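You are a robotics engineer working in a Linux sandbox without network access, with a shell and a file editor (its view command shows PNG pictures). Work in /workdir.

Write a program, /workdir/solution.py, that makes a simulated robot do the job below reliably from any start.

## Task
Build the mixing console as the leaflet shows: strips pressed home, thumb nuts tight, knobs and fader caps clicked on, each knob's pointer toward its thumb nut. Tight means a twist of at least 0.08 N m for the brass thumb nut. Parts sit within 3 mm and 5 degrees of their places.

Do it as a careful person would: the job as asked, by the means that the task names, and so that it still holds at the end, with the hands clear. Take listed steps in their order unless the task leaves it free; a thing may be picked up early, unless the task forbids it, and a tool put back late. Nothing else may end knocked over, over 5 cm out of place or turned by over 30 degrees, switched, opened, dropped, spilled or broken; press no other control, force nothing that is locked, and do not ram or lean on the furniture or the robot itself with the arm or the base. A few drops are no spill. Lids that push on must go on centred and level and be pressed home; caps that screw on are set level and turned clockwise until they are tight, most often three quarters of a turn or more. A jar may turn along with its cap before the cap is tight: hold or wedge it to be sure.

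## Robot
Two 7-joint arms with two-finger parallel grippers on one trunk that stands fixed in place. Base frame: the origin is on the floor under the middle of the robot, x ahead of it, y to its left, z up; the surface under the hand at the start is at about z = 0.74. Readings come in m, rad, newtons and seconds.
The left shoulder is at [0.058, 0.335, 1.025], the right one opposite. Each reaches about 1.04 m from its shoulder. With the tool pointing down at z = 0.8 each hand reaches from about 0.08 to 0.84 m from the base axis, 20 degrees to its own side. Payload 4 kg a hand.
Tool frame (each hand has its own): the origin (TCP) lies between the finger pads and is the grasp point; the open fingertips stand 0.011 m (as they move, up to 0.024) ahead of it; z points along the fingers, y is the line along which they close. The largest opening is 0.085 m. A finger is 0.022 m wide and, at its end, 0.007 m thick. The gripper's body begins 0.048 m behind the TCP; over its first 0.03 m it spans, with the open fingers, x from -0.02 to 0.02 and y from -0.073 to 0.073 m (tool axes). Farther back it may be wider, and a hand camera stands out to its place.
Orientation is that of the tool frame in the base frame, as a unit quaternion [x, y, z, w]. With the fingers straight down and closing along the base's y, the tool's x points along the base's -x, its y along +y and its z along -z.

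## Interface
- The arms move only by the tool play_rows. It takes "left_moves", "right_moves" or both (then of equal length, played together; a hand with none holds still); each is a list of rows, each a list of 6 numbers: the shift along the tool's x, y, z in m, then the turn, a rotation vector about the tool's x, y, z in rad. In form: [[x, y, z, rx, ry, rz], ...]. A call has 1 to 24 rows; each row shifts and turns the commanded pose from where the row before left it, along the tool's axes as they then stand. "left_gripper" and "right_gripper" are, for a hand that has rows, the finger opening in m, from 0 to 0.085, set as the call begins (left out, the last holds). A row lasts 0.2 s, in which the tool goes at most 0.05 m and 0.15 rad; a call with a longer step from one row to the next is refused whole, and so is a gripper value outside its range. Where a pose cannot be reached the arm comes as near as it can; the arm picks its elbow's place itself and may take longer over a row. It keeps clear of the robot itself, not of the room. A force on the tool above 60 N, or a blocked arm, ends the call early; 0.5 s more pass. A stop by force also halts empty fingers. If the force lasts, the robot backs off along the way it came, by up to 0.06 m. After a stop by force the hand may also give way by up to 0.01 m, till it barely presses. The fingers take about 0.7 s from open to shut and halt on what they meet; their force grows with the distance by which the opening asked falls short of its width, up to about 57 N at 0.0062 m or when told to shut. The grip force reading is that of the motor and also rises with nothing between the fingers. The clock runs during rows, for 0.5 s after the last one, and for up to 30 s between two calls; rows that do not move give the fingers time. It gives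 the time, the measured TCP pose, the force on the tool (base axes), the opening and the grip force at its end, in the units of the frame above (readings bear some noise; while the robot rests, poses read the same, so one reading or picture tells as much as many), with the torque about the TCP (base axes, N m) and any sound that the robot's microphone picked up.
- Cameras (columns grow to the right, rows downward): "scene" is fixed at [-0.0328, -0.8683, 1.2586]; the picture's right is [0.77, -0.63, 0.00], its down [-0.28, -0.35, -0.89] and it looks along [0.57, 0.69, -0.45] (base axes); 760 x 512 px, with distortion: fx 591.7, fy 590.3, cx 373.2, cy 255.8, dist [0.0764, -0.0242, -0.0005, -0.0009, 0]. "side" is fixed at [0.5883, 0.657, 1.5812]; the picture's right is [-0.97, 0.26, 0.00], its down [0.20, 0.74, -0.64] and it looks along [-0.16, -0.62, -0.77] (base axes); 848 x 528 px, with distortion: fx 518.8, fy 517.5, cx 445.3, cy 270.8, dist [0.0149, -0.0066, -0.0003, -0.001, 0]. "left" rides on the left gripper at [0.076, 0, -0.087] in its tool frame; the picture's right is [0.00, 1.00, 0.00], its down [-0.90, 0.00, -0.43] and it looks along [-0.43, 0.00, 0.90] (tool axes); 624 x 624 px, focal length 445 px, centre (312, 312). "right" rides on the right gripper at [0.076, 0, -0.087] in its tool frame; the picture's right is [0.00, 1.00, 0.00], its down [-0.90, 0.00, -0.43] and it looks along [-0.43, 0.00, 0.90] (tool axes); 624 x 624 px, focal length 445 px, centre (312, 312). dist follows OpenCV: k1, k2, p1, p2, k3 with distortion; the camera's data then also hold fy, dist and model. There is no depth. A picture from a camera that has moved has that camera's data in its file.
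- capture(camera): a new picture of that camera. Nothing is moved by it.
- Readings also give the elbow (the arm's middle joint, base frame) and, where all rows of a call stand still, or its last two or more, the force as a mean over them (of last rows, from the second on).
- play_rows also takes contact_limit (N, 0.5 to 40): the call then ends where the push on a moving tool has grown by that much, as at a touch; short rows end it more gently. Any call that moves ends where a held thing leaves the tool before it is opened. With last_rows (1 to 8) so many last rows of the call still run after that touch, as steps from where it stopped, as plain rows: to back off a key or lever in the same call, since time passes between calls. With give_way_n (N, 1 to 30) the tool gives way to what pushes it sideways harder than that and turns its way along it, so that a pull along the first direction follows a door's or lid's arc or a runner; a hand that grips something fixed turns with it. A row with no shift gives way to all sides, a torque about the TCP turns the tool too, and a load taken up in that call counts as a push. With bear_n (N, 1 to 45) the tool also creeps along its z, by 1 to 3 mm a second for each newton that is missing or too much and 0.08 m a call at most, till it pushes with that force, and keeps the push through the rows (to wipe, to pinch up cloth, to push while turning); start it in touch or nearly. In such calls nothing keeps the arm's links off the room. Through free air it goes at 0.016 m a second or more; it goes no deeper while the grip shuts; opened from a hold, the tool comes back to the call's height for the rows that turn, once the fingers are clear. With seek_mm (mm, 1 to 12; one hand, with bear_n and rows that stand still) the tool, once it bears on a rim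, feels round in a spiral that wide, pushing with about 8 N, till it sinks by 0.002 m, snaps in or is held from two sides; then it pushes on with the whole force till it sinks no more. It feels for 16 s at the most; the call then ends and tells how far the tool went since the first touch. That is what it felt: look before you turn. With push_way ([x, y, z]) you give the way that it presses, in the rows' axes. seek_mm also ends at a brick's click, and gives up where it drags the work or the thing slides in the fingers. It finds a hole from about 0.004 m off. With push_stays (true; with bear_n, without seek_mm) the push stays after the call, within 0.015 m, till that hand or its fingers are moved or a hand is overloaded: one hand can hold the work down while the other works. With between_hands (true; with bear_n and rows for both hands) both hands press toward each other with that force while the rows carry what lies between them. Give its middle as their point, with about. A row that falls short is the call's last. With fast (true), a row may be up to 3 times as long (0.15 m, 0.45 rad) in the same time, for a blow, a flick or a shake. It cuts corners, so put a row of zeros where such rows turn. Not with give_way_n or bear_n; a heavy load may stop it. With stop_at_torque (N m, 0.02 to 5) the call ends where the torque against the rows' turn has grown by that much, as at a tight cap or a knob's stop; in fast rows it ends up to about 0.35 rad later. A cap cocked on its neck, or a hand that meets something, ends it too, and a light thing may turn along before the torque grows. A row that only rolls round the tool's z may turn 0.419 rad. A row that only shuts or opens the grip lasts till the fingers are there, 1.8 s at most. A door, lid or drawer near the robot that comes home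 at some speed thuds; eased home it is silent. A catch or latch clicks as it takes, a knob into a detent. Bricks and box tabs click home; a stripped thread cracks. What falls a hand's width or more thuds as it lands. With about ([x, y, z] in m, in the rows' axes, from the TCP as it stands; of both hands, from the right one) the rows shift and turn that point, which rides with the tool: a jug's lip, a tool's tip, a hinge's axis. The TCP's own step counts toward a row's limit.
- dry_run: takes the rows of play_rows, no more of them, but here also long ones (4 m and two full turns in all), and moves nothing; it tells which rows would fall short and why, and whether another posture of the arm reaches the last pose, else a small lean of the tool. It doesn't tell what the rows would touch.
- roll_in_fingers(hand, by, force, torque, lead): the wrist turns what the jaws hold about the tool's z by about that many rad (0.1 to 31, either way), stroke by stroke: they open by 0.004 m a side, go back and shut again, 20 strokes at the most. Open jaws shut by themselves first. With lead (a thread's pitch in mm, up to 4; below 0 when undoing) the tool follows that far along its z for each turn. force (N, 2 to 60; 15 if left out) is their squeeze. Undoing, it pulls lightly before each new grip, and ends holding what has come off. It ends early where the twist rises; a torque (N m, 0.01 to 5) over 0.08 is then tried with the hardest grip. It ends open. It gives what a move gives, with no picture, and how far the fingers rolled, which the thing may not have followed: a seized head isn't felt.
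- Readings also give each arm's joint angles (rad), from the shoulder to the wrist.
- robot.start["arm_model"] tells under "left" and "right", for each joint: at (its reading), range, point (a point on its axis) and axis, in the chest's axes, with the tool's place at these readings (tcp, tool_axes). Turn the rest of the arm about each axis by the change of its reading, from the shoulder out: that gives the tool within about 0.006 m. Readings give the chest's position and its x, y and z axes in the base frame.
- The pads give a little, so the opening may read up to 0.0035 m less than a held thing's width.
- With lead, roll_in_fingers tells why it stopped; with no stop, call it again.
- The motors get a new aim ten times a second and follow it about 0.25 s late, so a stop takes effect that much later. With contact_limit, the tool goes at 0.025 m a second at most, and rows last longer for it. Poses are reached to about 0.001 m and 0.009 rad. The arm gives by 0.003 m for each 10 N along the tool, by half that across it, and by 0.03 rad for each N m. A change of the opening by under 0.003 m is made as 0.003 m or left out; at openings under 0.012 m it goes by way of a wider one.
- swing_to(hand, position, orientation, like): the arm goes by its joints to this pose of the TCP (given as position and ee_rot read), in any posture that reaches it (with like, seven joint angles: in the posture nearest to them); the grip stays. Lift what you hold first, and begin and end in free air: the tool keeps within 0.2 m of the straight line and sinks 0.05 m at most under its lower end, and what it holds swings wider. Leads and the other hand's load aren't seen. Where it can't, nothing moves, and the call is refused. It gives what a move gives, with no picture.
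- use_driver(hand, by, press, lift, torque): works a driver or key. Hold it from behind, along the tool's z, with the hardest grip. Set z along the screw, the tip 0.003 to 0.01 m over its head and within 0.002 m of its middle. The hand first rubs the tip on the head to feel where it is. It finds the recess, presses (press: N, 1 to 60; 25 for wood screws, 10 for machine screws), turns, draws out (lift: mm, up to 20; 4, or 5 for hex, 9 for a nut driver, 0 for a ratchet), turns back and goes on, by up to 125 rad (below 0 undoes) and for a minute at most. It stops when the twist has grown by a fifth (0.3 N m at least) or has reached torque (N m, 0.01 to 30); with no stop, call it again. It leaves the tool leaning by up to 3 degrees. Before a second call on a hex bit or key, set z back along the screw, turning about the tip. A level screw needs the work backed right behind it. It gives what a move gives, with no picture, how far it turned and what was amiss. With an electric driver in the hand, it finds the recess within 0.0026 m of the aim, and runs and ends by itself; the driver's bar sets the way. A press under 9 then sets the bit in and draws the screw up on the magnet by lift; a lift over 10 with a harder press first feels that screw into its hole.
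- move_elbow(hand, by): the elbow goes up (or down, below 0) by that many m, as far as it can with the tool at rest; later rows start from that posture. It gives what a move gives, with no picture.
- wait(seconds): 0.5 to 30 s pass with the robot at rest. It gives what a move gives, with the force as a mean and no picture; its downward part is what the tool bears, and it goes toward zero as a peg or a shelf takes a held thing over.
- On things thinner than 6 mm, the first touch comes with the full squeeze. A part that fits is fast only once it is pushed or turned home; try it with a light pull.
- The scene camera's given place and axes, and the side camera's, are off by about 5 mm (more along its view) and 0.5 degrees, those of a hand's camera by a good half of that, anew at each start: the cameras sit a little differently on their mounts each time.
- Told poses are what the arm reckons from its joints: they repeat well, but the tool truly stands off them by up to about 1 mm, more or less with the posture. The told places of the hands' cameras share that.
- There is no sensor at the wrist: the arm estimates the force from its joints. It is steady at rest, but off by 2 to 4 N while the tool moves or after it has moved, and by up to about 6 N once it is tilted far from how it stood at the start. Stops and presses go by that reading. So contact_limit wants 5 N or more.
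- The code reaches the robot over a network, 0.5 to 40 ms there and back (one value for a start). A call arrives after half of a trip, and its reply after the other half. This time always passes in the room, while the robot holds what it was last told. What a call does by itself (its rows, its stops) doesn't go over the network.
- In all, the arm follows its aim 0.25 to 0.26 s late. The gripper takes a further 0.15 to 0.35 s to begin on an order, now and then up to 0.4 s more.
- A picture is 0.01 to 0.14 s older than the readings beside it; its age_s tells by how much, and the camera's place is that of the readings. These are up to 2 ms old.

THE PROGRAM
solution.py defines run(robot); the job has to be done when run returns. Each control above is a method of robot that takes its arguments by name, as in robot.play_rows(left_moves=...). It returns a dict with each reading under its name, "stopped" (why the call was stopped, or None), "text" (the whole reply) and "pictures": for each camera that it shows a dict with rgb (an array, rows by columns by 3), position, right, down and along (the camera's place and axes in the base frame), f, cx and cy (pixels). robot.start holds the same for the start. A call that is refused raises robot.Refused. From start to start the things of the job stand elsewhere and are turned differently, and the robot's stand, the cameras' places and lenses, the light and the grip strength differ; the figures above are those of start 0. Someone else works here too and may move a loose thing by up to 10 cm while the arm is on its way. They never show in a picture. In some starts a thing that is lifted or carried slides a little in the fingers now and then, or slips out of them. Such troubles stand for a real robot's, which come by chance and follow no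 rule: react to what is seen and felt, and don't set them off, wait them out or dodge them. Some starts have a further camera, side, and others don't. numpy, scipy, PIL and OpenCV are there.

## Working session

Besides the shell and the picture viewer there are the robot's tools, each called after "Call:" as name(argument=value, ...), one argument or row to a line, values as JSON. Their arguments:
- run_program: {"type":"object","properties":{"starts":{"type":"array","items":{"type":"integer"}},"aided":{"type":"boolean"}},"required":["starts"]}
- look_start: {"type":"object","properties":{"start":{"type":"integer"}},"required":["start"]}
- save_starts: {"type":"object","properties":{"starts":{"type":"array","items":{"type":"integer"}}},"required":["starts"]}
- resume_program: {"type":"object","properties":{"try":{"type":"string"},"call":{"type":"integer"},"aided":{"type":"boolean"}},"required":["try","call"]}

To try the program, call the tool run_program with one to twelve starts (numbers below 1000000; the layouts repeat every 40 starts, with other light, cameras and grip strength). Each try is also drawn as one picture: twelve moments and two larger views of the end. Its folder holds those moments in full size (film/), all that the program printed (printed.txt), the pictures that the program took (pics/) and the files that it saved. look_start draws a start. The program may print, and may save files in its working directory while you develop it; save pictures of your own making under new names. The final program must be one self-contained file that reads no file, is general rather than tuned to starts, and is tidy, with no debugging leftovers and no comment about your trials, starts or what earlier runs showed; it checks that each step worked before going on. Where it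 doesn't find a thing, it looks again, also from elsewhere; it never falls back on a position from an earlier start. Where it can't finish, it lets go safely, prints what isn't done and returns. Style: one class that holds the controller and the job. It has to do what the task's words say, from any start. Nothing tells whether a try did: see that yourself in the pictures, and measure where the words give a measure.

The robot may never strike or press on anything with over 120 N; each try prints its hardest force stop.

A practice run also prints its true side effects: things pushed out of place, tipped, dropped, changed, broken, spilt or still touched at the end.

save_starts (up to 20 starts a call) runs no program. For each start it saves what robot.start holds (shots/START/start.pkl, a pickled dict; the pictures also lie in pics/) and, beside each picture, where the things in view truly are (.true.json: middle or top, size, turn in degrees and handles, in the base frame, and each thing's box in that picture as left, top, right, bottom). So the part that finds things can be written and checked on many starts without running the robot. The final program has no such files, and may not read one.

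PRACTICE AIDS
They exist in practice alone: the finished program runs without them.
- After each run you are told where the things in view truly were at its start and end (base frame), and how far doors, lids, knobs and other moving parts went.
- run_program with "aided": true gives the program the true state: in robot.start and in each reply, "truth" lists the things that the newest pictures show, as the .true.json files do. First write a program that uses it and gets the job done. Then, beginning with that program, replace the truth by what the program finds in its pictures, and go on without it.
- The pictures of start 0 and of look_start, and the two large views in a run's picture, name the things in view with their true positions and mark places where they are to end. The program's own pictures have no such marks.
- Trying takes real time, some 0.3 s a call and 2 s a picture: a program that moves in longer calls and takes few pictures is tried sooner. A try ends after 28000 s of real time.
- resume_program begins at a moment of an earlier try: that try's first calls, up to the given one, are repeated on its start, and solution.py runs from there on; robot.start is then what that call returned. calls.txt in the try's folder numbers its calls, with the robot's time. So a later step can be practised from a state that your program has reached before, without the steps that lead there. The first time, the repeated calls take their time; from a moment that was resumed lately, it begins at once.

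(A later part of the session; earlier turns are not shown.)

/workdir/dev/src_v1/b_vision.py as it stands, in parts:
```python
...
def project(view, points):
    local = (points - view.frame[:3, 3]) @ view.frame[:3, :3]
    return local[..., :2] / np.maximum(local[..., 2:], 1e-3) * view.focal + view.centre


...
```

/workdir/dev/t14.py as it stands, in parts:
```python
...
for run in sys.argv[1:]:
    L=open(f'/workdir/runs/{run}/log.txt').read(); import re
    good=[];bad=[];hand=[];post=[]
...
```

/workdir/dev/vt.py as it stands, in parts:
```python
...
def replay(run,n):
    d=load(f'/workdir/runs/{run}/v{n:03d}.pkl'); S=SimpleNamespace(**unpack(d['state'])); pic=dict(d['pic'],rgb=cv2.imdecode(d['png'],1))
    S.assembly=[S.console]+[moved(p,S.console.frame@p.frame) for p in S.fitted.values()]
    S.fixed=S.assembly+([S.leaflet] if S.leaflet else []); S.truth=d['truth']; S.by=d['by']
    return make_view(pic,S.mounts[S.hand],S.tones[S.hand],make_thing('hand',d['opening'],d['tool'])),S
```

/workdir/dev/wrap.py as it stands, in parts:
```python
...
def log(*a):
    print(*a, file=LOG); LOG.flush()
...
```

```bash
cd /workdir; sed -n 1,345p src/e_job.py
```

```text
# The job

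# Left-hand poses (x, y, z, forward lean, spin) from which its camera covers its half of the bench.
SURVEY = ((0.60, 0.14, 1.12, 0.12, 0.0), (0.63, 0.35, 1.12, 0.12, 0.45), (0.44, 0.34, 1.15, -0.15, 0.6))
SEARCH_SPOTS = [(x, y) for y, xs in zip((0.5, 0.17, -0.17, -0.5), [(0.35, 0.6, 0.85), (0.85, 0.6, 0.35)] * 2) for x in xs]
ELBOW_UP = [0.0, 0.5, 0.0, 1.5, 0.0, 1.2, 2.2]
SEATS = list(product(STEPS, COLOURS))
GRIPPED_PUSH, FULL_PUSH = 27.0, 47.0  # N; under more than the first, a small part slides between the fingers.
PUSH_GIVE = 0.65 * MM  # The most that the arm gives for each newton.
NUT_TORQUE = 0.16


def name_of(kind, bay):
    return f"thumb nut of the {COLOURS[bay]} strip" if kind == "nut" else f"{COLOURS[bay]} {kind}"


def family(kind, colour):
    """What a part has in common with those that it may be mistaken for."""
    return hue(kind, colour), kind == "strip"


def without(things, thing):
    return [other for other in things if other is not thing]


def is_near(frame, other, distance, angle):
    change = inverse(frame) @ other
    return np.linalg.norm(change[:3, 3]) < distance and np.linalg.norm(rotation_vector(change[:3, :3])) < angle


class ConsoleBuilder:
    """Drives the two arms, one at a time, and keeps a map of where every thing is."""

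    def __init__(self, robot):
        self.robot, self.state = robot, robot.start
        self.hand = None
        self.snaps = 0  # How many more snaps than pops were heard since a part was brought to its seat.
        self.popped = False  # Whether a fit was heard to come loose.
        self.mounts, self.tones = {hand: np.eye(4) for hand in HANDS}, {}
        self.console = self.leaflet = self.bench = self.held = None
        self.loose, self.fitted = [], {}
        self.lead = None  # Where a part was last lost from the map.
        self.blanks = []  # Places where a close look showed nothing.
        self.misgrips = []  # Tool poses at which a grip failed.

    # Moving

    def call(self, control, **arguments):
        self.state = getattr(self.robot, control)(**arguments)
        heard = "".join(line for line in self.state["text"].splitlines() if line.startswith("heard"))
        self.snaps += heard.count("snap") - heard.count("pop")
        self.popped |= "pop" in heard
        return self.state

    def tool(self):
        return pose(Rotation.from_quat(self.state[self.hand + "_ee_rot"]).as_matrix(), self.state[self.hand + "_position"])

    def roll(self, hand):
        return self.state[hand + "_joint angles"][6] * (1 if hand == "left" else -1)

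    def opening(self):
        return round(max(self.state[self.hand + "_width"], 0), 3)

    def force(self):
        return np.array(self.state[self.hand + "_wrist_force"])

    def play(self, rows, opening=None, **options):
        """Plays rows on the working hand, in as many calls as they need; False if it was stopped."""
        if opening is not None:
            options[self.hand + "_gripper"] = float(opening)
        for first in range(0, len(rows), 24):
            options[self.hand + "_moves"] = np.array(rows[first:first + 24], float).tolist()
            stopped = self.call("play_rows", **options)["stopped"]
            self.check_hold()
            if stopped:
                return False
        return True

    def check_hold(self):
        """Raises if the held part has left the fingers or turned over between them."""
        gone = "left the tool" in self.state["text"] or self.opening() < 3 * MM
        if self.held and (gone or abs(self.opening() - self.held.width) > 3 * MM):
            kind, self.held.width = self.held.kind, self.opening()
            if gone:
                self.held = None
                self.lose_track(self.tool()[:3, 3])
            raise RuntimeError(f"the {kind} has slipped")

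    def glide(self, frames, opening=None, stride=0.048, **options):
        """Moves the tool straight from pose to pose; False if it was stopped."""
        rows, here = [], self.tool()
        for frame in frames:
            shift, turn = frame[:3, 3] - here[:3, 3], rotation_vector(here[:3, :3].T @ frame[:3, :3])
            count = int(max(np.linalg.norm(shift) / stride, np.linalg.norm(turn) / 0.148)) + 1
            rows += [np.r_[shift @ here[:3, :3] @ rotation(turn * i / count), turn] / count for i in range(count)]
            here = frame
        return self.play(rows, opening, **options)

    def nudge(self, shift):
        """Shifts the tool's aim, which a blocked tool turns into a push."""
        return self.play([np.r_[shift @ self.tool()[:3, :3], 0, 0, 0]])

    def settle(self, frame):
        """Brings the tool to a pose nearby, as exactly as it will go across the fingers."""
        for _ in range(3):
            self.glide([frame])
            frame = backed(frame, (inverse(self.tool()) @ frame)[2, 3])
            if is_near(self.tool(), frame, 0.3 * MM, 0.005):
                break

    def feel(self, frame, limit=6.0, stride=0.004):
        """Moves slowly to a pose; False if the tool met something on the way."""
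        return self.glide([frame], stride=stride, contact_limit=limit)

    def grip(self, opening):
        self.play([np.zeros(6)], opening)

    def load(self, opening=0):
        """Points on the hand and on what it holds, in the tool's frame."""
        points = shape("hand", max(self.opening(), opening)).surface
        return np.vstack([points, apply(self.held.frame, self.held.shape.surface)]) if self.held else points

    def floor(self):
        """A plan of the heights over the table that the hand and its load have to keep."""
        heights = height_plan(self.assembly() + self.loose if self.console else [])
        return np.maximum(cv2.dilate(heights, np.ones((9, 9), np.uint8)) + 0.009, 0.026 if self.held else 0.095)

    def travel(self, goal, opening=None):
        """Takes the tool to a pose by a route over all things, and checks that it got there."""
        for attempt in range(2):
            if attempt or self.state[self.hand + "_joint angles"][1] < 0:
                self.straighten()
            route = plan_route(self.hand, self.tool(), goal, self.roll(self.hand), self.load(opening or 0), self.floor(),
                               [self.leaflet] if self.leaflet else [], self.held is not None)
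            if route and not self.glide(route, opening, 0.034 if self.held else 0.048):
                raise RuntimeError("the hand met something on its way")
            if is_near(self.tool(), goal, 5 * MM, 0.04):
                return
        raise RuntimeError("the hand did not get to where it was sent")

    def straighten(self):
        """Brings the arm into the posture that the plans assume, high over the bench."""
        side = np.sign(SHOULDERS[self.hand][1])
        frame = tool_frame([0.56, side * 0.3, 1.1, 0, 0, side * 0.9])
        self.glide([shifted(self.tool(), np.clip(frame[2, 3] - self.tool()[2, 3], 0, 0.15) * UP)])
        self.call("swing_to", hand=self.hand, position=frame[:3, 3].tolist(), like=ELBOW_UP,
                  orientation=Rotation.from_matrix(frame[:3, :3]).as_quat().tolist())

    def park(self):
        """Takes the working hand out to its own side."""
        place = np.array([0.47, np.sign(SHOULDERS[self.hand][1]) * 0.6, 0.98])
        self.travel(vantage(self.hand, place, 0, np.clip(self.roll(self.hand), -1.5, 1.5), []))

    def use(self, hand):
        if self.hand not in (None, hand):
            self.park()
        self.hand = hand

    def effort(self, hand, frames):
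        """A cost for getting a hand to poses, and for gripping where that has failed before."""
        repeats = sum(np.abs((frames - failed) * [1, 1, 1, 25]).max((-1, -2)) < 0.3 for failed in self.misgrips)
        return 0.8 * (hand != self.hand) + 0.1 * np.abs(posture(hand, frames).roll - self.roll(hand)) + 4 * repeats

    # Looking

    def assembly(self):
        return [self.console] + [moved(part, self.console.frame @ part.frame) for part in self.fitted.values()]

    def fixed(self):
        return self.assembly() + ([self.leaflet] if self.leaflet else [])

    def large_things(self):
        return self.fixed() + [part for part in self.loose if part.kind == "strip"]

    def picture(self):
        return self.robot.capture(camera=self.hand)["pictures"][self.hand], make_thing("hand", self.opening(), self.tool())

    def look(self):
        picture, hand = self.picture()
        return make_view(picture, self.mounts[self.hand], self.tones[self.hand], hand)

    def look_at(self, point, distance, roll):
        """A view of a place by whichever hand has the easier way there, or None."""
        frames = {hand: vantage(hand, point, distance, roll, self.large_things())
                  for hand in ([self.hand] if self.held else HANDS)}
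        hands = [hand for hand in frames if frames[hand] is not None]
        if not hands:
            return None
        self.use(min(hands, key=lambda hand: self.effort(hand, frames[hand]) + 8 * frames[hand][2, 2]))
        self.travel(frames[self.hand], None if self.held else 0.085)
        return self.look()

    def rolls(self):
        """Wrist rolls for views from three sides, the nearest first."""
        return np.array([2.1, 0, -2.1]) * np.copysign(1, self.roll(self.hand))

    def sweep(self, hand, poses, ahead):
        """Views of the bench from one hand; they also give the table's tone in its camera."""
        self.hand, side = hand, np.sign(SHOULDERS[hand][1])
        shots = [self.picture()]
        for x, y, z, lean, spin in poses:
            self.travel(tool_frame([x + ahead, side * y, z, 0, -lean, side * spin]), 0.085)
            shots.append(self.picture())
        self.tones[hand] = table_tone([picture for picture, _ in shots])
        return [make_view(picture, self.mounts[hand], self.tones[hand], fingers) for picture, fingers in shots]

    def calibrate(self, hand, views):
        """Finds how the hand's camera really sits, from views of the console at three wrist rolls."""
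        self.use(hand)
        views = list(views)
        for distance in (0.17, 0.22):
            for roll in self.rolls():
                frame = vantage(hand, middle(self.console) + 0.02 * UP, distance, roll, self.fixed())
                if frame is not None:
                    self.travel(frame)
                    views.append(self.look())
            fit = fit_edges(views, [self.console], [], [0.006, 0.006, 0, 0, 0, 0.02], (16, 9, 5, 3),
                            mount_slack=[0.005] * 3 + [0.01] * 3)
            if fit.share > 0.45:
                self.console, self.mounts[hand] = moved(self.console, fit.frame), self.mounts[hand] @ fit.mount
                return [moved(view, view.frame @ fit.mount) for view in views]
        raise RuntimeError(f"the {hand} camera's views of the console do not agree")

    def survey(self):
        """Finds the console and the leaflet, calibrates the cameras and maps the parts."""
        for ahead in (0, -0.06):
            views = {"right": self.sweep("right", SURVEY, ahead), "left": self.sweep("left", SURVEY[::-1], ahead)}
            self.console = find_console(views["left"] + views["right"])
            if self.console:
                break
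            self.park()
        else:
            raise RuntimeError("the console is not in sight")
        self.leaflet = find_leaflet(views["left"] + views["right"], [self.console])
        self.hand = "right"
        self.take_in(self.calibrate("left", views["left"]) + self.calibrate("right", views["right"]))
        self.search(SEATS, rolls=(0,))
        corners = np.vstack([apply(thing.frame, thing.shape.corners) for thing in [self.console, *self.loose]])
        self.bench = cv2.convexHull(corners[:, :2].astype(np.float32))[:, 0].astype(float)

    def wanted(self, colour):
        """The kinds of small part that show in a colour and are still to be fitted."""
        return [kind for kind in PARTS if any(hue(kind, bay) == colour and (kind, bay) not in self.fitted for bay in COLOURS)]

    def candidates(self, kind, bay):
        """The parts in the map that would do for a seat: those on the console first, then the nearest."""
        parts = [part for part in self.loose if part.sure and part.kind == kind and part.colour in (bay, None)]
        return sorted(parts, key=lambda part: np.linalg.norm(middle(part) - self.tool()[:3, 3]) - 100 * clearance(part))

    def surplus(self, kind, bay):
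        """How many more parts of a sort the map holds than are still needed."""
        bays = COLOURS if kind == "nut" else [bay]
        return len(self.candidates(kind, bay)) - sum((kind, other) not in self.fitted for other in bays)

    def lose_track(self, place):
        self.lead, self.blanks = place, []

    def take_in(self, views):
        """Brings the map up to date: forgets parts that are gone, and adds or corrects those in view."""
        for view in views:
            self.loose = [part for part in self.loose if not is_gone(view, part, self.fixed() + self.loose)]
        for colour in set(COLOURS) - {thing.colour for thing in self.large_things() if thing.kind == "strip"}:
            strip = find_strip(views, colour, self.large_things())
            self.loose += [strip] if strip else []
        for view in views:
            for blob in part_blobs(view, self.large_things()):
                old = [part for part in self.loose if family(part.kind, part.colour) == (blob.colour, False)
                       and np.linalg.norm((middle(part) - blob.place)[:2]) < 0.015]
                if (self.wanted(blob.colour) and all(np.linalg.norm(blank - blob.place) > 0.015 for blank in self.blanks)
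                        and all(part.doubt > 0.05 + range_doubt(view, blob.place) for part in old)):
                    new = identify(view, blob, self.wanted(blob.colour), self.large_things())
                    if all(new.doubt < part.doubt for part in old):
                        self.loose = reduce(without, old, self.loose) + [new]

    def inspect(self, part):
        """Looks closely at a doubtful part from three sides, and corrects the map."""
        place, colour, is_strip = handle(part), *family(part.kind, part.colour)
        rolls = [*self.rolls(), *self.rolls()[::-2] / 2]
        looks = (self.look_at(place, distance + 0.06 * is_strip, roll) for distance in (0.1, 0.18) for roll in rolls)
        views = list(islice(filter(None, looks), 3))
        self.loose = without(self.loose, part)
        others, seen = self.fixed() + [other for other in self.loose if other.sure], None
        if views and is_strip:
            seen = inspect_strip(views, colour, place, others)
        elif views and self.wanted(colour):
            seen = inspect_part(views, colour, self.wanted(colour), place, others)
        if seen is None:
            self.blanks.append(place)
            return
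        seen.sure, seen.doubt = True, 0
        self.loose = [other for other in self.loose if np.linalg.norm(handle(other) - handle(seen)) > 0.012] + [seen]

    def clear_doubts(self, seats):
        """Inspects what may be mistaken in the map while parts for these seats are lacking; False if some still are."""
        while True:
            lacking = {family(*seat) for seat in seats if self.surplus(*seat) < 0}
            suspects = [part for part in self.loose if family(part.kind, part.colour) in lacking
                        and (not part.sure or part.doubt > 0 and self.surplus(part.kind, part.colour) > 0)]
            if not suspects:
                return not lacking
            self.inspect(min(suspects, key=lambda part: (part.sure, np.linalg.norm(middle(part) - self.tool()[:3, 3]))))

    def search(self, seats, rolls=(0, 2.1, -2.1)):
        """Looks for lacking parts: round the place where one was lost, then over the whole bench from other sides."""
        looks = list(product(rolls, SEARCH_SPOTS))
        if self.lead is not None:
            near = sorted(SEARCH_SPOTS, key=lambda spot: np.linalg.norm(spot - self.lead[:2]))[:3]
            looks = [*product(self.rolls(), [self.lead[:2]]), *product(rolls, near), *looks]
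        for roll, spot in looks:
            if self.clear_doubts(seats):
                return
            view = self.look_at(np.r_[spot, TABLE_Z], 0.26, roll)
            if view is not None:
                self.take_in([view])
        self.clear_doubts(seats)

    def locate_console(self, view):
        """Measures the console's pose anew; False if the view does not show it where it was."""
        others = self.loose + ([moved(self.held, view.hand.frame @ self.held.frame)] if self.held else [])
        fit = fit_edges([view], self.assembly(), others, [0.003, 0.003, 0.001, 0, 0, 0.01], (12, 6, 3))
        if fit.count < 80 or fit.share < 0.42:
            return False
        self.console = moved(self.console, fit.frame)
        return True

    def recover_console(self):
        """Looks at the console from afar, in case it has moved."""
        for roll in self.rolls():
            view = self.look_at(middle(self.console), 0.28, roll)
            found, mapped = view and find_console([view]), self.console
            if found:
                found = moved(found, shifted(found.frame, UP * (TABLE_Z - found.frame[2, 3])))
                self.console = mapped if is_near(found.frame, mapped.frame, 5 * MM, 0.04) else found
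                if self.locate_console(view):
                    return self.take_in([] if self.held else [view])
                self.console = mapped
        raise RuntimeError("the console is not where it was")

    def examine(self, part):
        """Measures a loose part from where the hand is; None if it does not lie as the map has it."""
        view, others = self.look(), self.fixed() + without(self.loose, part)
        if part.kind == "strip":
            seen = examine_strip(view, part, others)
```

```bash
cd /workdir; sed -n 346,700p src/e_job.py
```

```text
        else:
            seen = examine_part(view, part, self.wanted(hue(part.kind, part.colour)), others)
        if seen is None:
            part.sure, part.doubt = False, 0
            self.lose_track(handle(part))
        else:
            seen.doubt = 0
            self.loose = without(self.loose, part) + [seen]
        self.take_in([view])
        return seen

    # Handling

    def pick(self, part, plan):
        """Grips a part; False if it lies otherwise than planned, so that a new plan is needed."""
        self.use(plan.hand)
        grasp, expected = plan.grasp, part.frame @ plan.grasp.frame
        self.travel(backed(expected, HOVER), grasp.opening)
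        part = self.examine(part)
        if part is None:
            self.misgrips.append(expected)
        if part is None or not is_near(expected, part.frame @ grasp.frame, 0.012, 0.25):
            return False
        frame = part.frame @ grasp.frame
        self.glide([backed(frame, HOVER), backed(frame, 0.045)])
        self.settle(backed(frame, 0.022))
        if self.feel(frame) or is_near(self.tool(), frame, 2.5 * MM, 0.05):
            self.grip(0)
            if abs(self.opening() - grasp.width) < 1.8 * MM:
                self.loose = without(self.loose, part)
                self.held = moved(part, shifted(inverse(grasp.frame), (inverse(self.tool()) @ frame)[:3, 3] * [1, 0, 1]))
                self.held.width, self.held.grasp = self.opening(), grasp
                return True
            self.grip(grasp.opening)
        self.misgrips.append(frame)
        self.glide([backed(frame, HOVER)])
        part = self.examine(part)
        if part is not None:
            part.sure = False
        return False

    def drag(self, part):
        """Slides a hemmed-in part into the open, with the closed fingertips on it; False if there is no way."""
        plan = plan_drag(part, self.fixed() + without(self.loose, part), self.effort)
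        if plan is None:
            return False
        self.use(plan.hand)
        self.travel(backed(plan.touch, HOVER), 0)
        self.settle(backed(plan.touch, 0.012))
        self.feel(backed(plan.touch, -0.003))
        start = self.tool()
        self.feel(shifted(start, plan.shift - MM * UP), 12.0)
        part.frame = shifted(part.frame, (self.tool() - start)[:3, 3] * [1, 1, 0])
        self.lose_track(middle(part))
        self.glide([backed(self.tool(), HOVER)])
        return True

    def let_go(self, play):
        """Opens the fingers a little and draws the hand back along them."""
        width, self.held = self.held.width, None
        self.grip(width + play)
        self.glide([backed(self.tool(), 0.045)])

    def leave(self, frame):
        """Lets go of the held part, which stays loose in this pose."""
        self.loose.append(moved(self.held, frame))
        self.let_go(self.held.grasp.opening - self.held.grasp.width)

    def set_down(self, rest):
        """Puts the held part on the bench."""
        self.travel(shifted(rest, 0.026 * UP) @ inverse(self.held.frame))
        if self.held.kind == "strip":
            self.measure_held(self.look())
        self.glide([shifted(rest, 0.01 * UP) @ inverse(self.held.frame)])
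        self.feel(shifted(rest, -0.004 * UP) @ inverse(self.held.frame), 5.0, 0.002)
        self.leave(rest)

    def put_aside(self):
        """Gets rid of the held part: on a free place of the bench, or else gently where it is."""
        part, choice = moved(self.held, self.tool() @ self.held.frame), [(0, self.hand, self.held.grasp)]
        for underside in self.held.grasp.rests.values():
            plan = plan_rest(part, choice, choice, underside, self.bench, self.fixed() + self.loose)
            if plan is not None:
                return self.set_down(plan.rest)
        self.feel(shifted(self.tool(), -clearance(part) * UP))
        self.leave(self.tool() @ self.held.frame)

    def measure_held(self, view):
        """Measures how the part sits in the fingers; gives the share of its edges that agree."""
        tool = view.hand.frame
        fit = fit_in_hand(view, moved(self.held, tool @ self.held.frame), self.fixed() + self.loose)
        self.held = moved(self.held, inverse(tool) @ fit.frame)
        return fit.share

    def seat_in(self, view, kind, bay, others):
        """The pose of a seat; that of a knob or cap is taken from its own strip, as a view shows it."""
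        seat = self.console.frame @ seat_of(kind, bay)
        if kind in ("strip", "nut"):
            return seat
        assembly = self.assembly()
        strip = next(thing for thing in assembly if (thing.kind, thing.colour) == ("strip", bay))
        fit = fit_edges([view], [strip], without(assembly, strip) + others, [0.3 * MM, 0.3 * MM, 0, 0, 0, 0.002], (3,))
        return fit.frame @ inverse(strip.frame) @ seat

    def aim(self, bay):
        """From one picture of both: the tool pose that puts the held part into its seat."""
        view = self.look()
        if not self.locate_console(view):
            raise RuntimeError("the console has moved")
        if self.measure_held(view) < 0.4:
            raise RuntimeError(f"the {self.held.kind} sits askew in the fingers")
        part = moved(self.held, view.hand.frame @ self.held.frame)
        seat = self.seat_in(view, part.kind, bay, [part])
        if part.kind == "nut":
            seat = pose(yawed(np.arctan2(part.frame[1, 0], part.frame[0, 0])), seat[:3, 3])
        return seat @ inverse(self.held.frame)

    def height_over(self, frame):
        return self.tool()[2, 3] - frame[2, 3]

    def insert(self, bay):
        """Lowers the held part into its bay or onto its stud, shaft or lever, and pushes on what snaps in."""
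        kind, entry = self.held.kind, ENTRY[self.held.kind]
        goal = self.console.frame @ seat_of(kind, bay) @ inverse(self.held.frame)
        self.travel(aloft(self.hand, goal, self.load(), self.floor()))
        self.feel(shifted(goal, (entry + 0.006) * UP), stride=0.006)
        entered, misses, self.snaps = min(entry - 2.4 * MM, 0.009), 0, 0
        for _ in range(20):
            goal = self.aim(bay)
            error = np.linalg.norm((goal - self.tool())[:2, 3]) + 0.06 * np.linalg.norm((goal - self.tool())[:2, 0])
            reach, angle = 0.5 * MM * np.sqrt(max(misses - 1, 0)), 2.4 * misses
            goal = shifted(goal, reach * np.array([np.cos(angle), np.sin(angle), 0]))
            self.settle(shifted(goal, (entry + 0.003) * UP))
            if error > 0.003 + reach:
                continue
            self.feel(shifted(goal, -0.001 * UP), 8.0)
            if entered < self.height_over(goal) < entry - 0.9 * MM:
                self.feel(shifted(self.tool(), -self.height_over(goal) * UP), 12.0)
            if self.height_over(goal) < entered:
                if kind == "nut":
                    return
                self.press(FULL_PUSH if kind == "strip" else GRIPPED_PUSH)
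                if self.snaps > 0 or self.height_over(goal) < 3.5 * MM:
                    return
            early = self.height_over(goal) - entry
            self.glide([shifted(self.tool(), (0.004 + max(-early, 0)) * UP)])
            misses += 1
            if early > 2 * MM:
                self.held, misses = moved(self.held, shifted(self.held.frame, early * UP)), 0
        raise RuntimeError(f"the {kind} does not go on")

    def press(self, limit):
        """Pushes straight down, harder step by step, until something snaps home; then eases off."""
        rest, start, aim = self.force(), self.tool()[:3, 3], np.zeros(3)
        while self.snaps < 1 and self.force()[2] - rest[2] < limit and -aim[2] < 0.012 + 1.3 * limit * PUSH_GIVE:
            step = np.r_[(self.force() - rest)[:2] * 0.3 * MM, -3 * MM]
            aim += step
            if not self.nudge(step):
                return
        load = self.force()[2] - rest[2]
        if load > 3:
            self.nudge((self.tool()[:3, 3] - start - aim) * (1 - 3 / load))

    def press_top(self, part):
        """Pushes a part into its seat with the closed fingertips."""
        top = apply(part.frame, np.array([0, TAB_Y * MM * (part.kind == "strip"), part.shape.corners[-1, 2]]))
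        frame = pose(yawed(tool_numbers(self.tool())[5]) @ DOWN, top + tip_reach(0) * UP)
        self.grip(0)
        self.settle(shifted(frame, 0.01 * UP))
        self.feel(shifted(frame, -0.002 * UP))
        self.press(FULL_PUSH)
        self.glide([backed(self.tool(), 0.03)], 0.03)

    def press_strips(self):
        """Presses the fitted strips once more, as a push from the side may have popped one out."""
        for strip in self.assembly()[1:]:
            if strip.kind == "strip":
                _, hand, grasp = fitting_options("strip", strip.frame, [])[0]
                self.use(hand)
                self.travel(backed(strip.frame @ grasp.frame, 0.045), 0)
                self.snaps = 0
                self.press_top(strip)
        self.popped = False

    def screw(self):
        """Turns the held nut down its stud and lets go; True if it is tight."""
        self.held = None
        for _ in range(4):
            text = self.call("roll_in_fingers", hand=self.hand, by=31.0, force=20.0, torque=NUT_TORQUE, lead=1.0)["text"]
            tight = "rose to the torque" in text
            if tight or "hold nothing" in text:
                break
        self.grip(PARTS["nut"].width * MM + 0.008)
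        self.glide([backed(self.tool(), 0.045)])
        return tight

    def drive_home(self, bay):
        """Lets go of the held part, which sits on its seat, once it is screwed or pressed home, and checks it."""
        part = moved(self.held, self.console.frame @ seat_of(self.held.kind, bay))
        if part.kind == "nut":
            home = self.screw()
        else:
            self.let_go(0.008)
            if self.snaps < 1:
                self.press_top(part)
            home = self.snaps > 0
        if not home:
            part.sure = False
            self.loose.append(part)
            raise RuntimeError(f"the {part.kind} did not go home")
        self.check_seat(part, bay)

    def check_seat(self, part, bay):
        """Looks whether a part sits in its seat, and turns a knob until its pointer is right."""
        for _ in range(4):
            view = self.look()
            self.locate_console(view)
            seat = self.seat_in(view, part.kind, bay, [part])
            fit = fit_seated(view, moved(part, seat), self.assembly() + self.loose)
            error = inverse(seat) @ fit.frame
            if fit.share < 0.35 or np.linalg.norm(error[:3, 3]) > 3.5 * MM:
                self.lose_track(seat[:3, 3])
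                raise RuntimeError(f"the {part.kind} is not in its seat")
            turn = np.arctan2(error[1, 0], error[0, 0])
            if "knob" not in part.kind or abs(turn) < 0.06:
                self.fitted[part.kind, bay] = moved(part, seat_of(part.kind, bay))
                return
            self.twist(seat @ part.grasp.frame, part.grasp.width, np.clip(-turn, -0.35, 0.35))
        raise RuntimeError("its pointer is not toward the thumb nut")

    def twist(self, frame, width, angle):
        """Grips a fitted knob at a tool pose and turns it."""
        self.settle(backed(frame, 0.022))
        self.feel(frame)
        self.grip(0)
        self.glide([pose(yawed(angle) @ self.tool()[:3, :3], self.tool()[:3, 3])])
        self.grip(width + 0.008)
        self.glide([backed(self.tool(), 0.045)])

    def bring(self, kind, bay):
        """Fetches a part, by way of other places on the bench if need be, and fits it."""
        for _ in range(10):
            self.search([(kind, bay)])
            seat, parts = self.console.frame @ seat_of(kind, bay), self.candidates(kind, bay)
            plans = ((part, plan_part(part, seat, self.fixed(), self.loose, self.bench, self.effort)) for part in parts)
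            part, plan = next(((part, plan) for part, plan in plans if plan), (None, None))
            if plan is None:
                for part in parts:
                    part.sure = False
                if not any(self.drag(part) for part in parts):
                    raise RuntimeError("the hands cannot get at it" if parts else "it is not in sight")
            elif not self.pick(part, plan):
                continue
            elif self.feel(shifted(self.tool(), 0.02 * UP), 15.0, 0.01):
                if plan.rest is None:
                    self.insert(bay)
                    return self.drive_home(bay)
                self.set_down(plan.rest)
            elif np.linalg.norm((part.frame - seat)[:2, 3]) < 3 * MM and is_upright(part):
                self.snaps = 1  # It lies in its seat and holds against a pull.
                return self.drive_home(bay)
            else:
                self.misgrips.append(self.tool())
                self.leave(part.frame)
        raise RuntimeError("it could not be picked up")

    def back_off(self):
        """After a failure: gets the hand free and empty, and makes sure of the console."""
        self.glide([shifted(self.tool(), (0.005 if self.held else 0.05) * UP)])
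        if self.lead is None or self.held or np.linalg.norm(self.lead - middle(self.console)) < 0.2:
            self.recover_console()
        if self.held:
            self.put_aside()

    def draw_console_near(self):
        """Slides the console a little by a wall between its bays, if the arms would not reach all its seats."""
        home = self.console.frame
        for _ in range(3):
            if worst_stretch(self.console.frame) < FULL_STRETCH - 4 * MM:
                return
            goal = plan_console(self.console, home, self.loose)
            walls = [pose(yawed(flip) @ DOWN, (x * MM, y * MM, 0.062))
                     for x, y, flip in product((-69, -27, 15), (-40, -5, 30), (np.pi / 2, -np.pi / 2))]
            _, hand, wall = min(((max(working_strain(hand, frame @ wall) for frame in (self.console.frame, goal))
                                  + 30 * np.linalg.norm(wall[:2, 3]), hand, wall) for hand in HANDS for wall in walls),
                                key=lambda option: option[0])
            self.use(hand)
            self.travel(backed(self.console.frame @ wall, HOVER), 0.022)
            if self.locate_console(self.look()):
                self.settle(backed(self.console.frame @ wall, 0.02))
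                if self.feel(self.console.frame @ wall):
                    self.grip(0)
                    self.glide([goal @ wall], stride=0.004)
                    self.console = moved(self.console, goal)
                    self.grip(0.022)
                self.glide([backed(self.tool(), 0.05)])
            self.recover_console()

    def attempt(self, action, *arguments):
        """Runs an action; if it fails, says why and gives False."""
        try:
            action(*arguments)
            return True
        except (RuntimeError, self.robot.Refused) as trouble:
            print(f"{name_of(*arguments)}: {trouble}" if arguments else trouble)
            return False

    def build(self):
        """Does the leaflet's steps in their order and says what is left undone."""
        if self.attempt(self.survey) or self.attempt(self.park) and self.attempt(self.survey):
            self.attempt(self.draw_console_near)
            for kind in STEPS:
                for bay, _ in product(COLOURS, range(5)):
                    if (kind, bay) not in self.fitted and not self.attempt(self.bring, kind, bay):
                        if not self.attempt(self.back_off) and self.held:
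                            self.attempt(self.put_aside)
                    if self.popped and not self.held:
                        self.attempt(self.press_strips)
                if any((kind, bay) not in self.fitted for bay in COLOURS):
                    break
        self.attempt(self.park)
        undone = [name_of(*seat) for seat in SEATS if seat not in self.fitted]
        print("Not done: " + ", ".join(undone) if undone else "The console is built.")


def run(robot):
    ConsoleBuilder(robot).build()
```

```bash
cd /workdir; cat dev/vt.py; cat dev/t20.py; cat dev/wrap.py; cat dev/x5.py; grep -h "SAMPLE\|AXIS" runs/024_start1/log.txt runs/024_start3/log.txt | head -50
```

```text
import sys,pickle,glob,json,time
exec(''.join(open(f'/workdir/src/{n}.py').read() for n in ('a_shapes','b_vision','c_find','d_plan')))
np.set_printoptions(suppress=True,linewidth=200,precision=3)
def load(f): return pickle.load(open(f,'rb'))
def view_of(pic,tone,mount=np.eye(4),hand=None):
    if 'tcp' in pic:
        p,R=pic['tcp']; h=hand or ('left' if np.allclose(pic['reading']['left_position'],p) else 'right'); w=pic['reading'][h+'_width']
    else: p,R,w=pic['_tcp']
    return make_view(pic,mount,tone,make_thing('hand',round(max(w,0),3),pose(R,p)))
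def overlay(view,things,others=(),scale=2,reach=3,crop=None):
    im=cv2.resize(view.rgb.astype(np.uint8)[:,:,::-1],None,fx=scale,fy=scale,interpolation=cv2.INTER_CUBIC)
    for t in things:
        e=find_edges(view,[t],[o for o in list(things)+list(others) if o is not t],reach)
        for p,f,g in zip(project(view,e.points),e.found,e.good):
            q=tuple(int(v) for v in np.round(((p+0.5)*scale-0.5)*16)); 
            ok=g and np.linalg.norm(p-f)<1.2
            cv2.circle(im,q,14,(0,255,0) if ok else (255,0,255),-1,cv2.LINE_AA,4)
    return im
def survey_pics(s):
    st=load(f'/workdir/shots/{s}/start.pkl'); out={}
    for h in HANDS:
        p=dict(st['pictures'][h]); p['_tcp']=(np.array(st[h+'_position']),Rotation.from_quat(st[h+'_ee_rot']).as_matrix(),0.085)
        out[h]=[p]+[load(f'/workdir/runs/008_start{s}/s{k}{h[0]}.pkl') for k in range(3)]
    return out
def truth(s):
    return json.load(open(f'/workdir/shots/{s}/pics/000_scene.true.json'))['things']
PAL=np.array([[200,180,130],[255,0,0],[255,255,0],[0,200,0],[0,0,255],[170,170,200],[120,50,20],[40,40,40]],np.uint8)
def unpack(t):
    if isinstance(t, dict) and "_thing" in t: return SimpleNamespace(**{k: unpack(v) for k, v in t.items() if k != "_thing"}, **({"shape": shape(t["kind"], t["colour"])} if "kind" in t else {}))
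    if isinstance(t, list): return [unpack(x) for x in t]
    if isinstance(t, dict): return {k: unpack(v) for k, v in t.items()}
    return t
def yaw_of(f): return np.degrees(np.arctan2(-f[0, 1], f[1, 1]))
def brief(f): return "[%.1f %.1f %.1f|%.1f t%.1f]" % (*(f[:3, 3] * 1000), yaw_of(f), np.degrees(np.arccos(min(1, abs(f[2, 2])))))
def replay(run,n):
    d=load(f'/workdir/runs/{run}/v{n:03d}.pkl'); S=SimpleNamespace(**unpack(d['state'])); pic=dict(d['pic'],rgb=cv2.imdecode(d['png'],1))
    S.assembly=[S.console]+[moved(p,S.console.frame@p.frame) for p in S.fitted.values()]
    S.fixed=S.assembly+([S.leaflet] if S.leaflet else []); S.truth=d['truth']; S.by=d['by']
    return make_view(pic,S.mounts[S.hand],S.tones[S.hand],make_thing('hand',d['opening'],d['tool'])),S
exec(open('/workdir/dev/vt.py').read())
import re
out=[]
for run in sys.argv[1:]:
    run=run.replace('runs/',''); L=open('runs/'+run+'/log.txt').read().split('\n'); last=None
    for i,l in enumerate(L):
        if l.startswith(' pick'): last=l
        m=re.search(r'PIC v(\d+) examine',l)
        if m and last.startswith(' pick nut') and 't0.0] ' in last.split('tool')[0]:
            n=int(m[1]); v,S=replay(run,n)
            xy=np.array([float(x) for x in re.search(r'\[(\S+) (\S+) ',last).groups()])/1000
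            part=min((p for p in S.loose if p.kind=='nut'),key=lambda p:np.linalg.norm(p.frame[:2,3]-xy))
            others=[S.console]+[moved(p,S.console.frame@p.frame) for p in S.fitted.values()]+[p for p in S.loose if p is not part]
            G=part_guesses([v],YELLOW,['nut'],middle(part),TABLE_Z,others)
            d={k:min((g.doubt for g in G if round(g.frame[2,2])==k),default=9) for k in (1,0,-1)}
            print(run,n,'up %.3f lie %.3f inv %.3f  diff %.3f'%(d[1],d[0],d[-1],d[-1]-d[1]),flush=True)


import pickle, time, traceback, sys
np.set_printoptions(suppress=True, linewidth=220, precision=1)
LOG = open("log.txt", "w")
def log(*a):
    print(*a, file=LOG); LOG.flush()
def yaw_of(f): return np.degrees(np.arctan2(-f[0, 1], f[1, 1]))
def brief(f): return "[%.1f %.1f %.1f|%.1f t%.1f]" % (*(f[:3, 3] * 1000), yaw_of(f), np.degrees(np.arccos(min(1, abs(f[2, 2])))))
def pack(t):
    if isinstance(t, SimpleNamespace): return {k: pack(v) for k, v in vars(t).items() if k != "shape"} | {"_thing": 1}
    if isinstance(t, list): return [pack(x) for x in t]
    if isinstance(t, dict): return {k: pack(v) for k, v in t.items()}
    return t
def unpack(t):
    if isinstance(t, dict) and "_thing" in t: return SimpleNamespace(**{k: unpack(v) for k, v in t.items() if k != "_thing"}, **({"shape": shape(t["kind"], t["colour"])} if "kind" in t else {}))
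    if isinstance(t, list): return [unpack(x) for x in t]
    if isinstance(t, dict): return {k: unpack(v) for k, v in t.items()}
    return t
_fit_edges = fit_edges
def fit_edges(views, group, others, slack, *a, **k):
    r = _fit_edges(views, group, others, slack, *a, **k)
    log("      fit", group[0].kind, r.shift * 1000, r.count, "%.2f" % r.share)
    return r
class Dev(ConsoleBuilder):
    calls = 0; pics = 0; t0 = time.time()
    def snapshot(self): return pack({k: v for k, v in vars(self).items() if k not in ("robot", "state") and not callable(v)})
    def call(self, control, **a):
        r = super().call(control, **a); self.calls += 1; h = self.hand
        extra = [l[:110] for l in r["text"].split("\n") if l and not l.startswith(("left", "right", "chest", "time_s", "truth"))]
        log("   c%d t%.0f %s n%d %s" % (self.calls, r["time_s"], h[0], len(a.get(h + "_moves", [])), "L" if "contact_limit" in a else ""), brief(self.tool()), "w%.1f" % (r[h + "_width"] * 1000), self.force(), "q%.1f,%.1f,%.1f r%.2f/%.2f" % (*r[h + "_joint angles"][:3], self.roll(h), posture(h, self.tool()).roll), extra or "")
        return r
    def picture(self):
        o = self.robot.capture(camera=self.hand); p = o["pictures"][self.hand]; self.calls += 1; self.pics += 1
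        hand = make_thing("hand", self.opening(), self.tool())
        pickle.dump(dict(pic={k: v for k, v in p.items() if k != "rgb"}, png=cv2.imencode(".png", p["rgb"])[1], tool=self.tool(), opening=self.opening(), state=self.snapshot(), truth=o.get("truth"), by=sys._getframe(2).f_code.co_name), open("v%03d.pkl" % self.pics, "wb"))
        log("   c%d PIC v%03d" % (self.calls, self.pics), sys._getframe(2).f_code.co_name)
        return p, hand
    def bring(self, kind, bay):
        log("== bring", kind, COLOURS[bay], "call", self.calls, "real %.0f" % (time.time() - self.t0))
        pickle.dump(self.snapshot(), open("s%04d.pkl" % self.calls, "wb"))
        try: return super().bring(kind, bay)
        except Exception as e:
            log("!! ", repr(e)); raise
    def pick(self, part, plan):
        log(" pick", part.kind, brief(part.frame), plan.hand, "tool", brief(part.frame @ plan.grasp.frame), "rest", None if plan.rest is None else brief(plan.rest))
        r = super().pick(part, plan)
        if not r: log(" REPLAN")
        return r
    def aim(self, bay):
        g = super().aim(bay)
        log("  aim", None if g is None else (brief(g), "held", brief(self.held.frame)))
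        return g
    def inspect(self, part):
        log(" INSPECT", part.kind, part.colour, brief(part.frame), part.sure, "%.2f" % part.doubt)
        n = list(self.loose); super().inspect(part)
        log(" inspected", [(p.kind, p.colour, brief(p.frame)) for p in self.loose if not any(p is q for q in n)])
    def take_in(self, views):
        n = list(self.loose); t = time.process_time(); super().take_in(views)
        d = lambda a, b: [(p.kind, p.colour, brief(p.frame), bool(p.sure), round(p.doubt, 2)) for p in a if not any(p is q for q in b)]
        if d(n, self.loose) or d(self.loose, n): log("  take_in %.1fs" % (time.process_time() - t), "-", d(n, self.loose), "+", d(self.loose, n))
    def examine(self, part):
        r = super().examine(part); log("  examine", r and brief(r.frame)); return r
    def attempt(self, action, *arguments):
        def logged(*a):
            try: return action(*a)
            except (RuntimeError, self.robot.Refused) as e:
                log("!! attempt", action.__name__, repr(e)); raise
        return super().attempt(logged, *arguments)
    def twist(self, frame, width, angle):
        log(" TWIST %.1f" % np.degrees(angle)); print("twist %.1f" % np.degrees(angle)); return super().twist(frame, width, angle)
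    def drag(self, part):
        log(" DRAG", part.kind, brief(part.frame)); r = super().drag(part); log(" dragged", r, brief(part.frame)); print("drag", r); return r
    def straighten(self):
        log(" STRAIGHTEN"); return super().straighten()
    def press_top(self, part):
        log(" PRESS_TOP"); return super().press_top(part)
    def survey(self):
        super().survey()
        log("survey", brief(self.console.frame), self.leaflet and brief(self.leaflet.frame), len(self.loose), {h: (m[:3, 3] * 1000, rotation_vector(m[:3, :3]) * 1000) for h, m in self.mounts.items()})
        pickle.dump(self.snapshot(), open("map.pkl", "wb"))
        print("survey", len(self.loose), "t", self.state["time_s"], "real %.0f" % (time.time() - self.t0))
def run(robot):
    d = Dev(robot)
    try:
        MAIN(d)
    except Exception:
        log(traceback.format_exc()); print(traceback.format_exc()[-700:])
    print("t", d.state["time_s"], "real %.0f" % (time.time() - d.t0), "calls", d.calls)
def MAIN(d):
    d.survey()
    seat = d.console.frame @ seat_of("nut", RED)
    nuts = sorted(d.candidates("nut", RED), key=lambda p: p.frame[0, 3])
    nuts = [next(p for p in nuts if p.frame[1, 3] * s > 0) for s in (1, -1)]
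    def views(tag, part):
        for dist, roll in ((0.1, 2.1), (0.1, 0), (0.1, -2.1), (0.085, -1.0), (0.085, 1.0)):
            if d.look_at(middle(part), dist, roll) is not None: log("SAMPLE", tag, d.pics, *middle(part))
    for nut in nuts:
        try:
            nut = min(d.loose, key=lambda p: np.linalg.norm(middle(p) - middle(nut)))
            views("up", nut)
            part = turned(nut, np.array([np.pi, 0, 0]), middle(nut)); d.loose = without(d.loose, nut) + [part]
            for _ in range(5):
                plan = plan_part(part, seat, d.fixed(), d.loose, d.bench, d.effort)
                if not d.pick(part, plan): break
                d.feel(shifted(d.tool(), 0.02 * UP), 15.0, 0.01); d.set_down(plan.rest); part = d.loose[-1]
                if is_upright(part):
                    views("inv", part); break
                if abs(part.frame[2, 2]) < 0.3: log("AXIS", *-part.frame[:3, 2]); views("lie", part)
        except RuntimeError as e:
            print(e); d.attempt(d.back_off)
SAMPLE up 15 0.700854044472334 0.3682220909943302 0.747525
SAMPLE up 16 0.700854044472334 0.3682220909943302 0.747525
SAMPLE up 17 0.700854044472334 0.3682220909943302 0.747525
SAMPLE up 18 0.700854044472334 0.3682220909943302 0.747525
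SAMPLE up 19 0.700854044472334 0.3682220909943302 0.747525
AXIS -0.0 1.0 -6.123233995736766e-17
SAMPLE lie 21 0.65 0.3500000000000001 0.7502
SAMPLE lie 22 0.65 0.3500000000000001 0.7502
SAMPLE lie 23 0.65 0.3500000000000001 0.7502
SAMPLE lie 24 0.65 0.3500000000000001 0.7502
SAMPLE lie 25 0.65 0.3500000000000001 0.7502
SAMPLE inv 27 0.65 0.3500000000000001 0.747525
SAMPLE inv 28 0.65 0.3500000000000001 0.747525
SAMPLE inv 29 0.65 0.3500000000000001 0.747525
SAMPLE inv 30 0.65 0.3500000000000001 0.747525
SAMPLE inv 31 0.65 0.3500000000000001 0.747525
SAMPLE up 32 0.6387009721258547 -0.3530056131144174 0.747525
SAMPLE up 33 0.6387009721258547 -0.3530056131144174 0.747525
SAMPLE up 34 0.6387009721258547 -0.3530056131144174 0.747525
SAMPLE up 35 0.6387009721258547 -0.3530056131144174 0.747525
SAMPLE up 36 0.6387009721258547 -0.3530056131144174 0.747525
AXIS 0.42261826197526886 -0.9063077869272685 -2.8327694488239893e-16
SAMPLE lie 38 0.42500000000000004 -0.17499999999999993 0.7499929167359857
SAMPLE lie 39 0.42500000000000004 -0.17499999999999993 0.7499929167359857
SAMPLE lie 40 0.42500000000000004 -0.17499999999999993 0.7499929167359857
SAMPLE lie 41 0.42500000000000004 -0.17499999999999993 0.7499929167359857
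SAMPLE lie 42 0.42500000000000004 -0.17499999999999993 0.7499929167359857
SAMPLE inv 44 0.4 -0.19999999999999996 0.747525
SAMPLE inv 45 0.4 -0.19999999999999996 0.747525
SAMPLE inv 46 0.4 -0.19999999999999996 0.747525
SAMPLE inv 47 0.4 -0.19999999999999996 0.747525
SAMPLE inv 48 0.4 -0.19999999999999996 0.747525
SAMPLE up 15 0.4153461542686399 0.37005567071950446 0.747525
SAMPLE up 16 0.4153461542686399 0.37005567071950446 0.747525
SAMPLE up 17 0.4153461542686399 0.37005567071950446 0.747525
SAMPLE up 18 0.4153461542686399 0.37005567071950446 0.747525
SAMPLE up 19 0.4153461542686399 0.37005567071950446 0.747525
AXIS -0.2588190448525212 -0.9659258263560556 -2.83276944882399e-16
SAMPLE lie 21 0.525 0.42500000000000004 0.7499929167359857
SAMPLE lie 22 0.525 0.42500000000000004 0.7499929167359857
SAMPLE lie 23 0.525 0.42500000000000004 0.7499929167359857
SAMPLE lie 24 0.525 0.42500000000000004 0.7499929167359857
SAMPLE lie 25 0.525 0.42500000000000004 0.7499929167359857
SAMPLE up 28 0.4750569365818094 -0.5225549421328768 0.747525
SAMPLE up 29 0.4750569365818094 -0.5225549421328768 0.747525
SAMPLE up 30 0.4750569365818094 -0.5225549421328768 0.747525
SAMPLE up 31 0.4750569365818094 -0.5225549421328768 0.747525
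SAMPLE up 32 0.4750569365818094 -0.5225549421328768 0.747525
AXIS 0.5735764361390342 0.8191520444374443 -2.83276944882399e-16
SAMPLE lie 34 0.4750000000000001 -0.5249999999999999 0.7499929167359857
```

```bash
cd /workdir; cat > dev/t21.py <<'E'
exec(open('/workdir/dev/vt.py').read())
import re
def samples():
    out=[]
    for run in sorted(glob.glob('runs/024_start*')):
        if not run.split('start')[1].isdigit(): continue
        run=run[5:]; axis=None
        for l in open(f'runs/{run}/log.txt'):
            w=l.split()
            if w[:1]==['AXIS']: axis=np.array(w[1:],float)
            if w[:1]==['SAMPLE']: out.append((run,w[1],int(w[2]),np.array(w[3:],float),axis))
    return out
if __name__=='__main__':
    rows=[]
    for tag in ('up','inv','lie'):
        S_=[s for s in samples() if s[1]==tag]
        print(tag,len(S_))
        tiles=[]
        for run,t,n,p,axis in S_[:42]:
            v,S=replay(run,n); c=project(v,p).round().astype(int); h=45
            im=np.pad(v.rgb.astype(np.uint8),((h,h),(h,h),(0,0)))[c[1]:c[1]+2*h,c[0]:c[0]+2*h]
            im=cv2.resize(im,None,fx=1.3,fy=1.3,interpolation=cv2.INTER_CUBIC)[:,:,::-1].copy()
            cv2.putText(im,f'{run[9:]}:{n}',(2,10),0,0.35,(0,0,0)); tiles.append(im)
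        while len(tiles)%14: tiles.append(0*tiles[0])
        rows+=[np.hstack(tiles[i:i+14]) for i in range(0,len(tiles),14)]
    cv2.imwrite('/tmp/nuts.png',np.vstack(rows))
E
python3 dev/t21.py
```

```text
up 80
inv 60
lie 70
```

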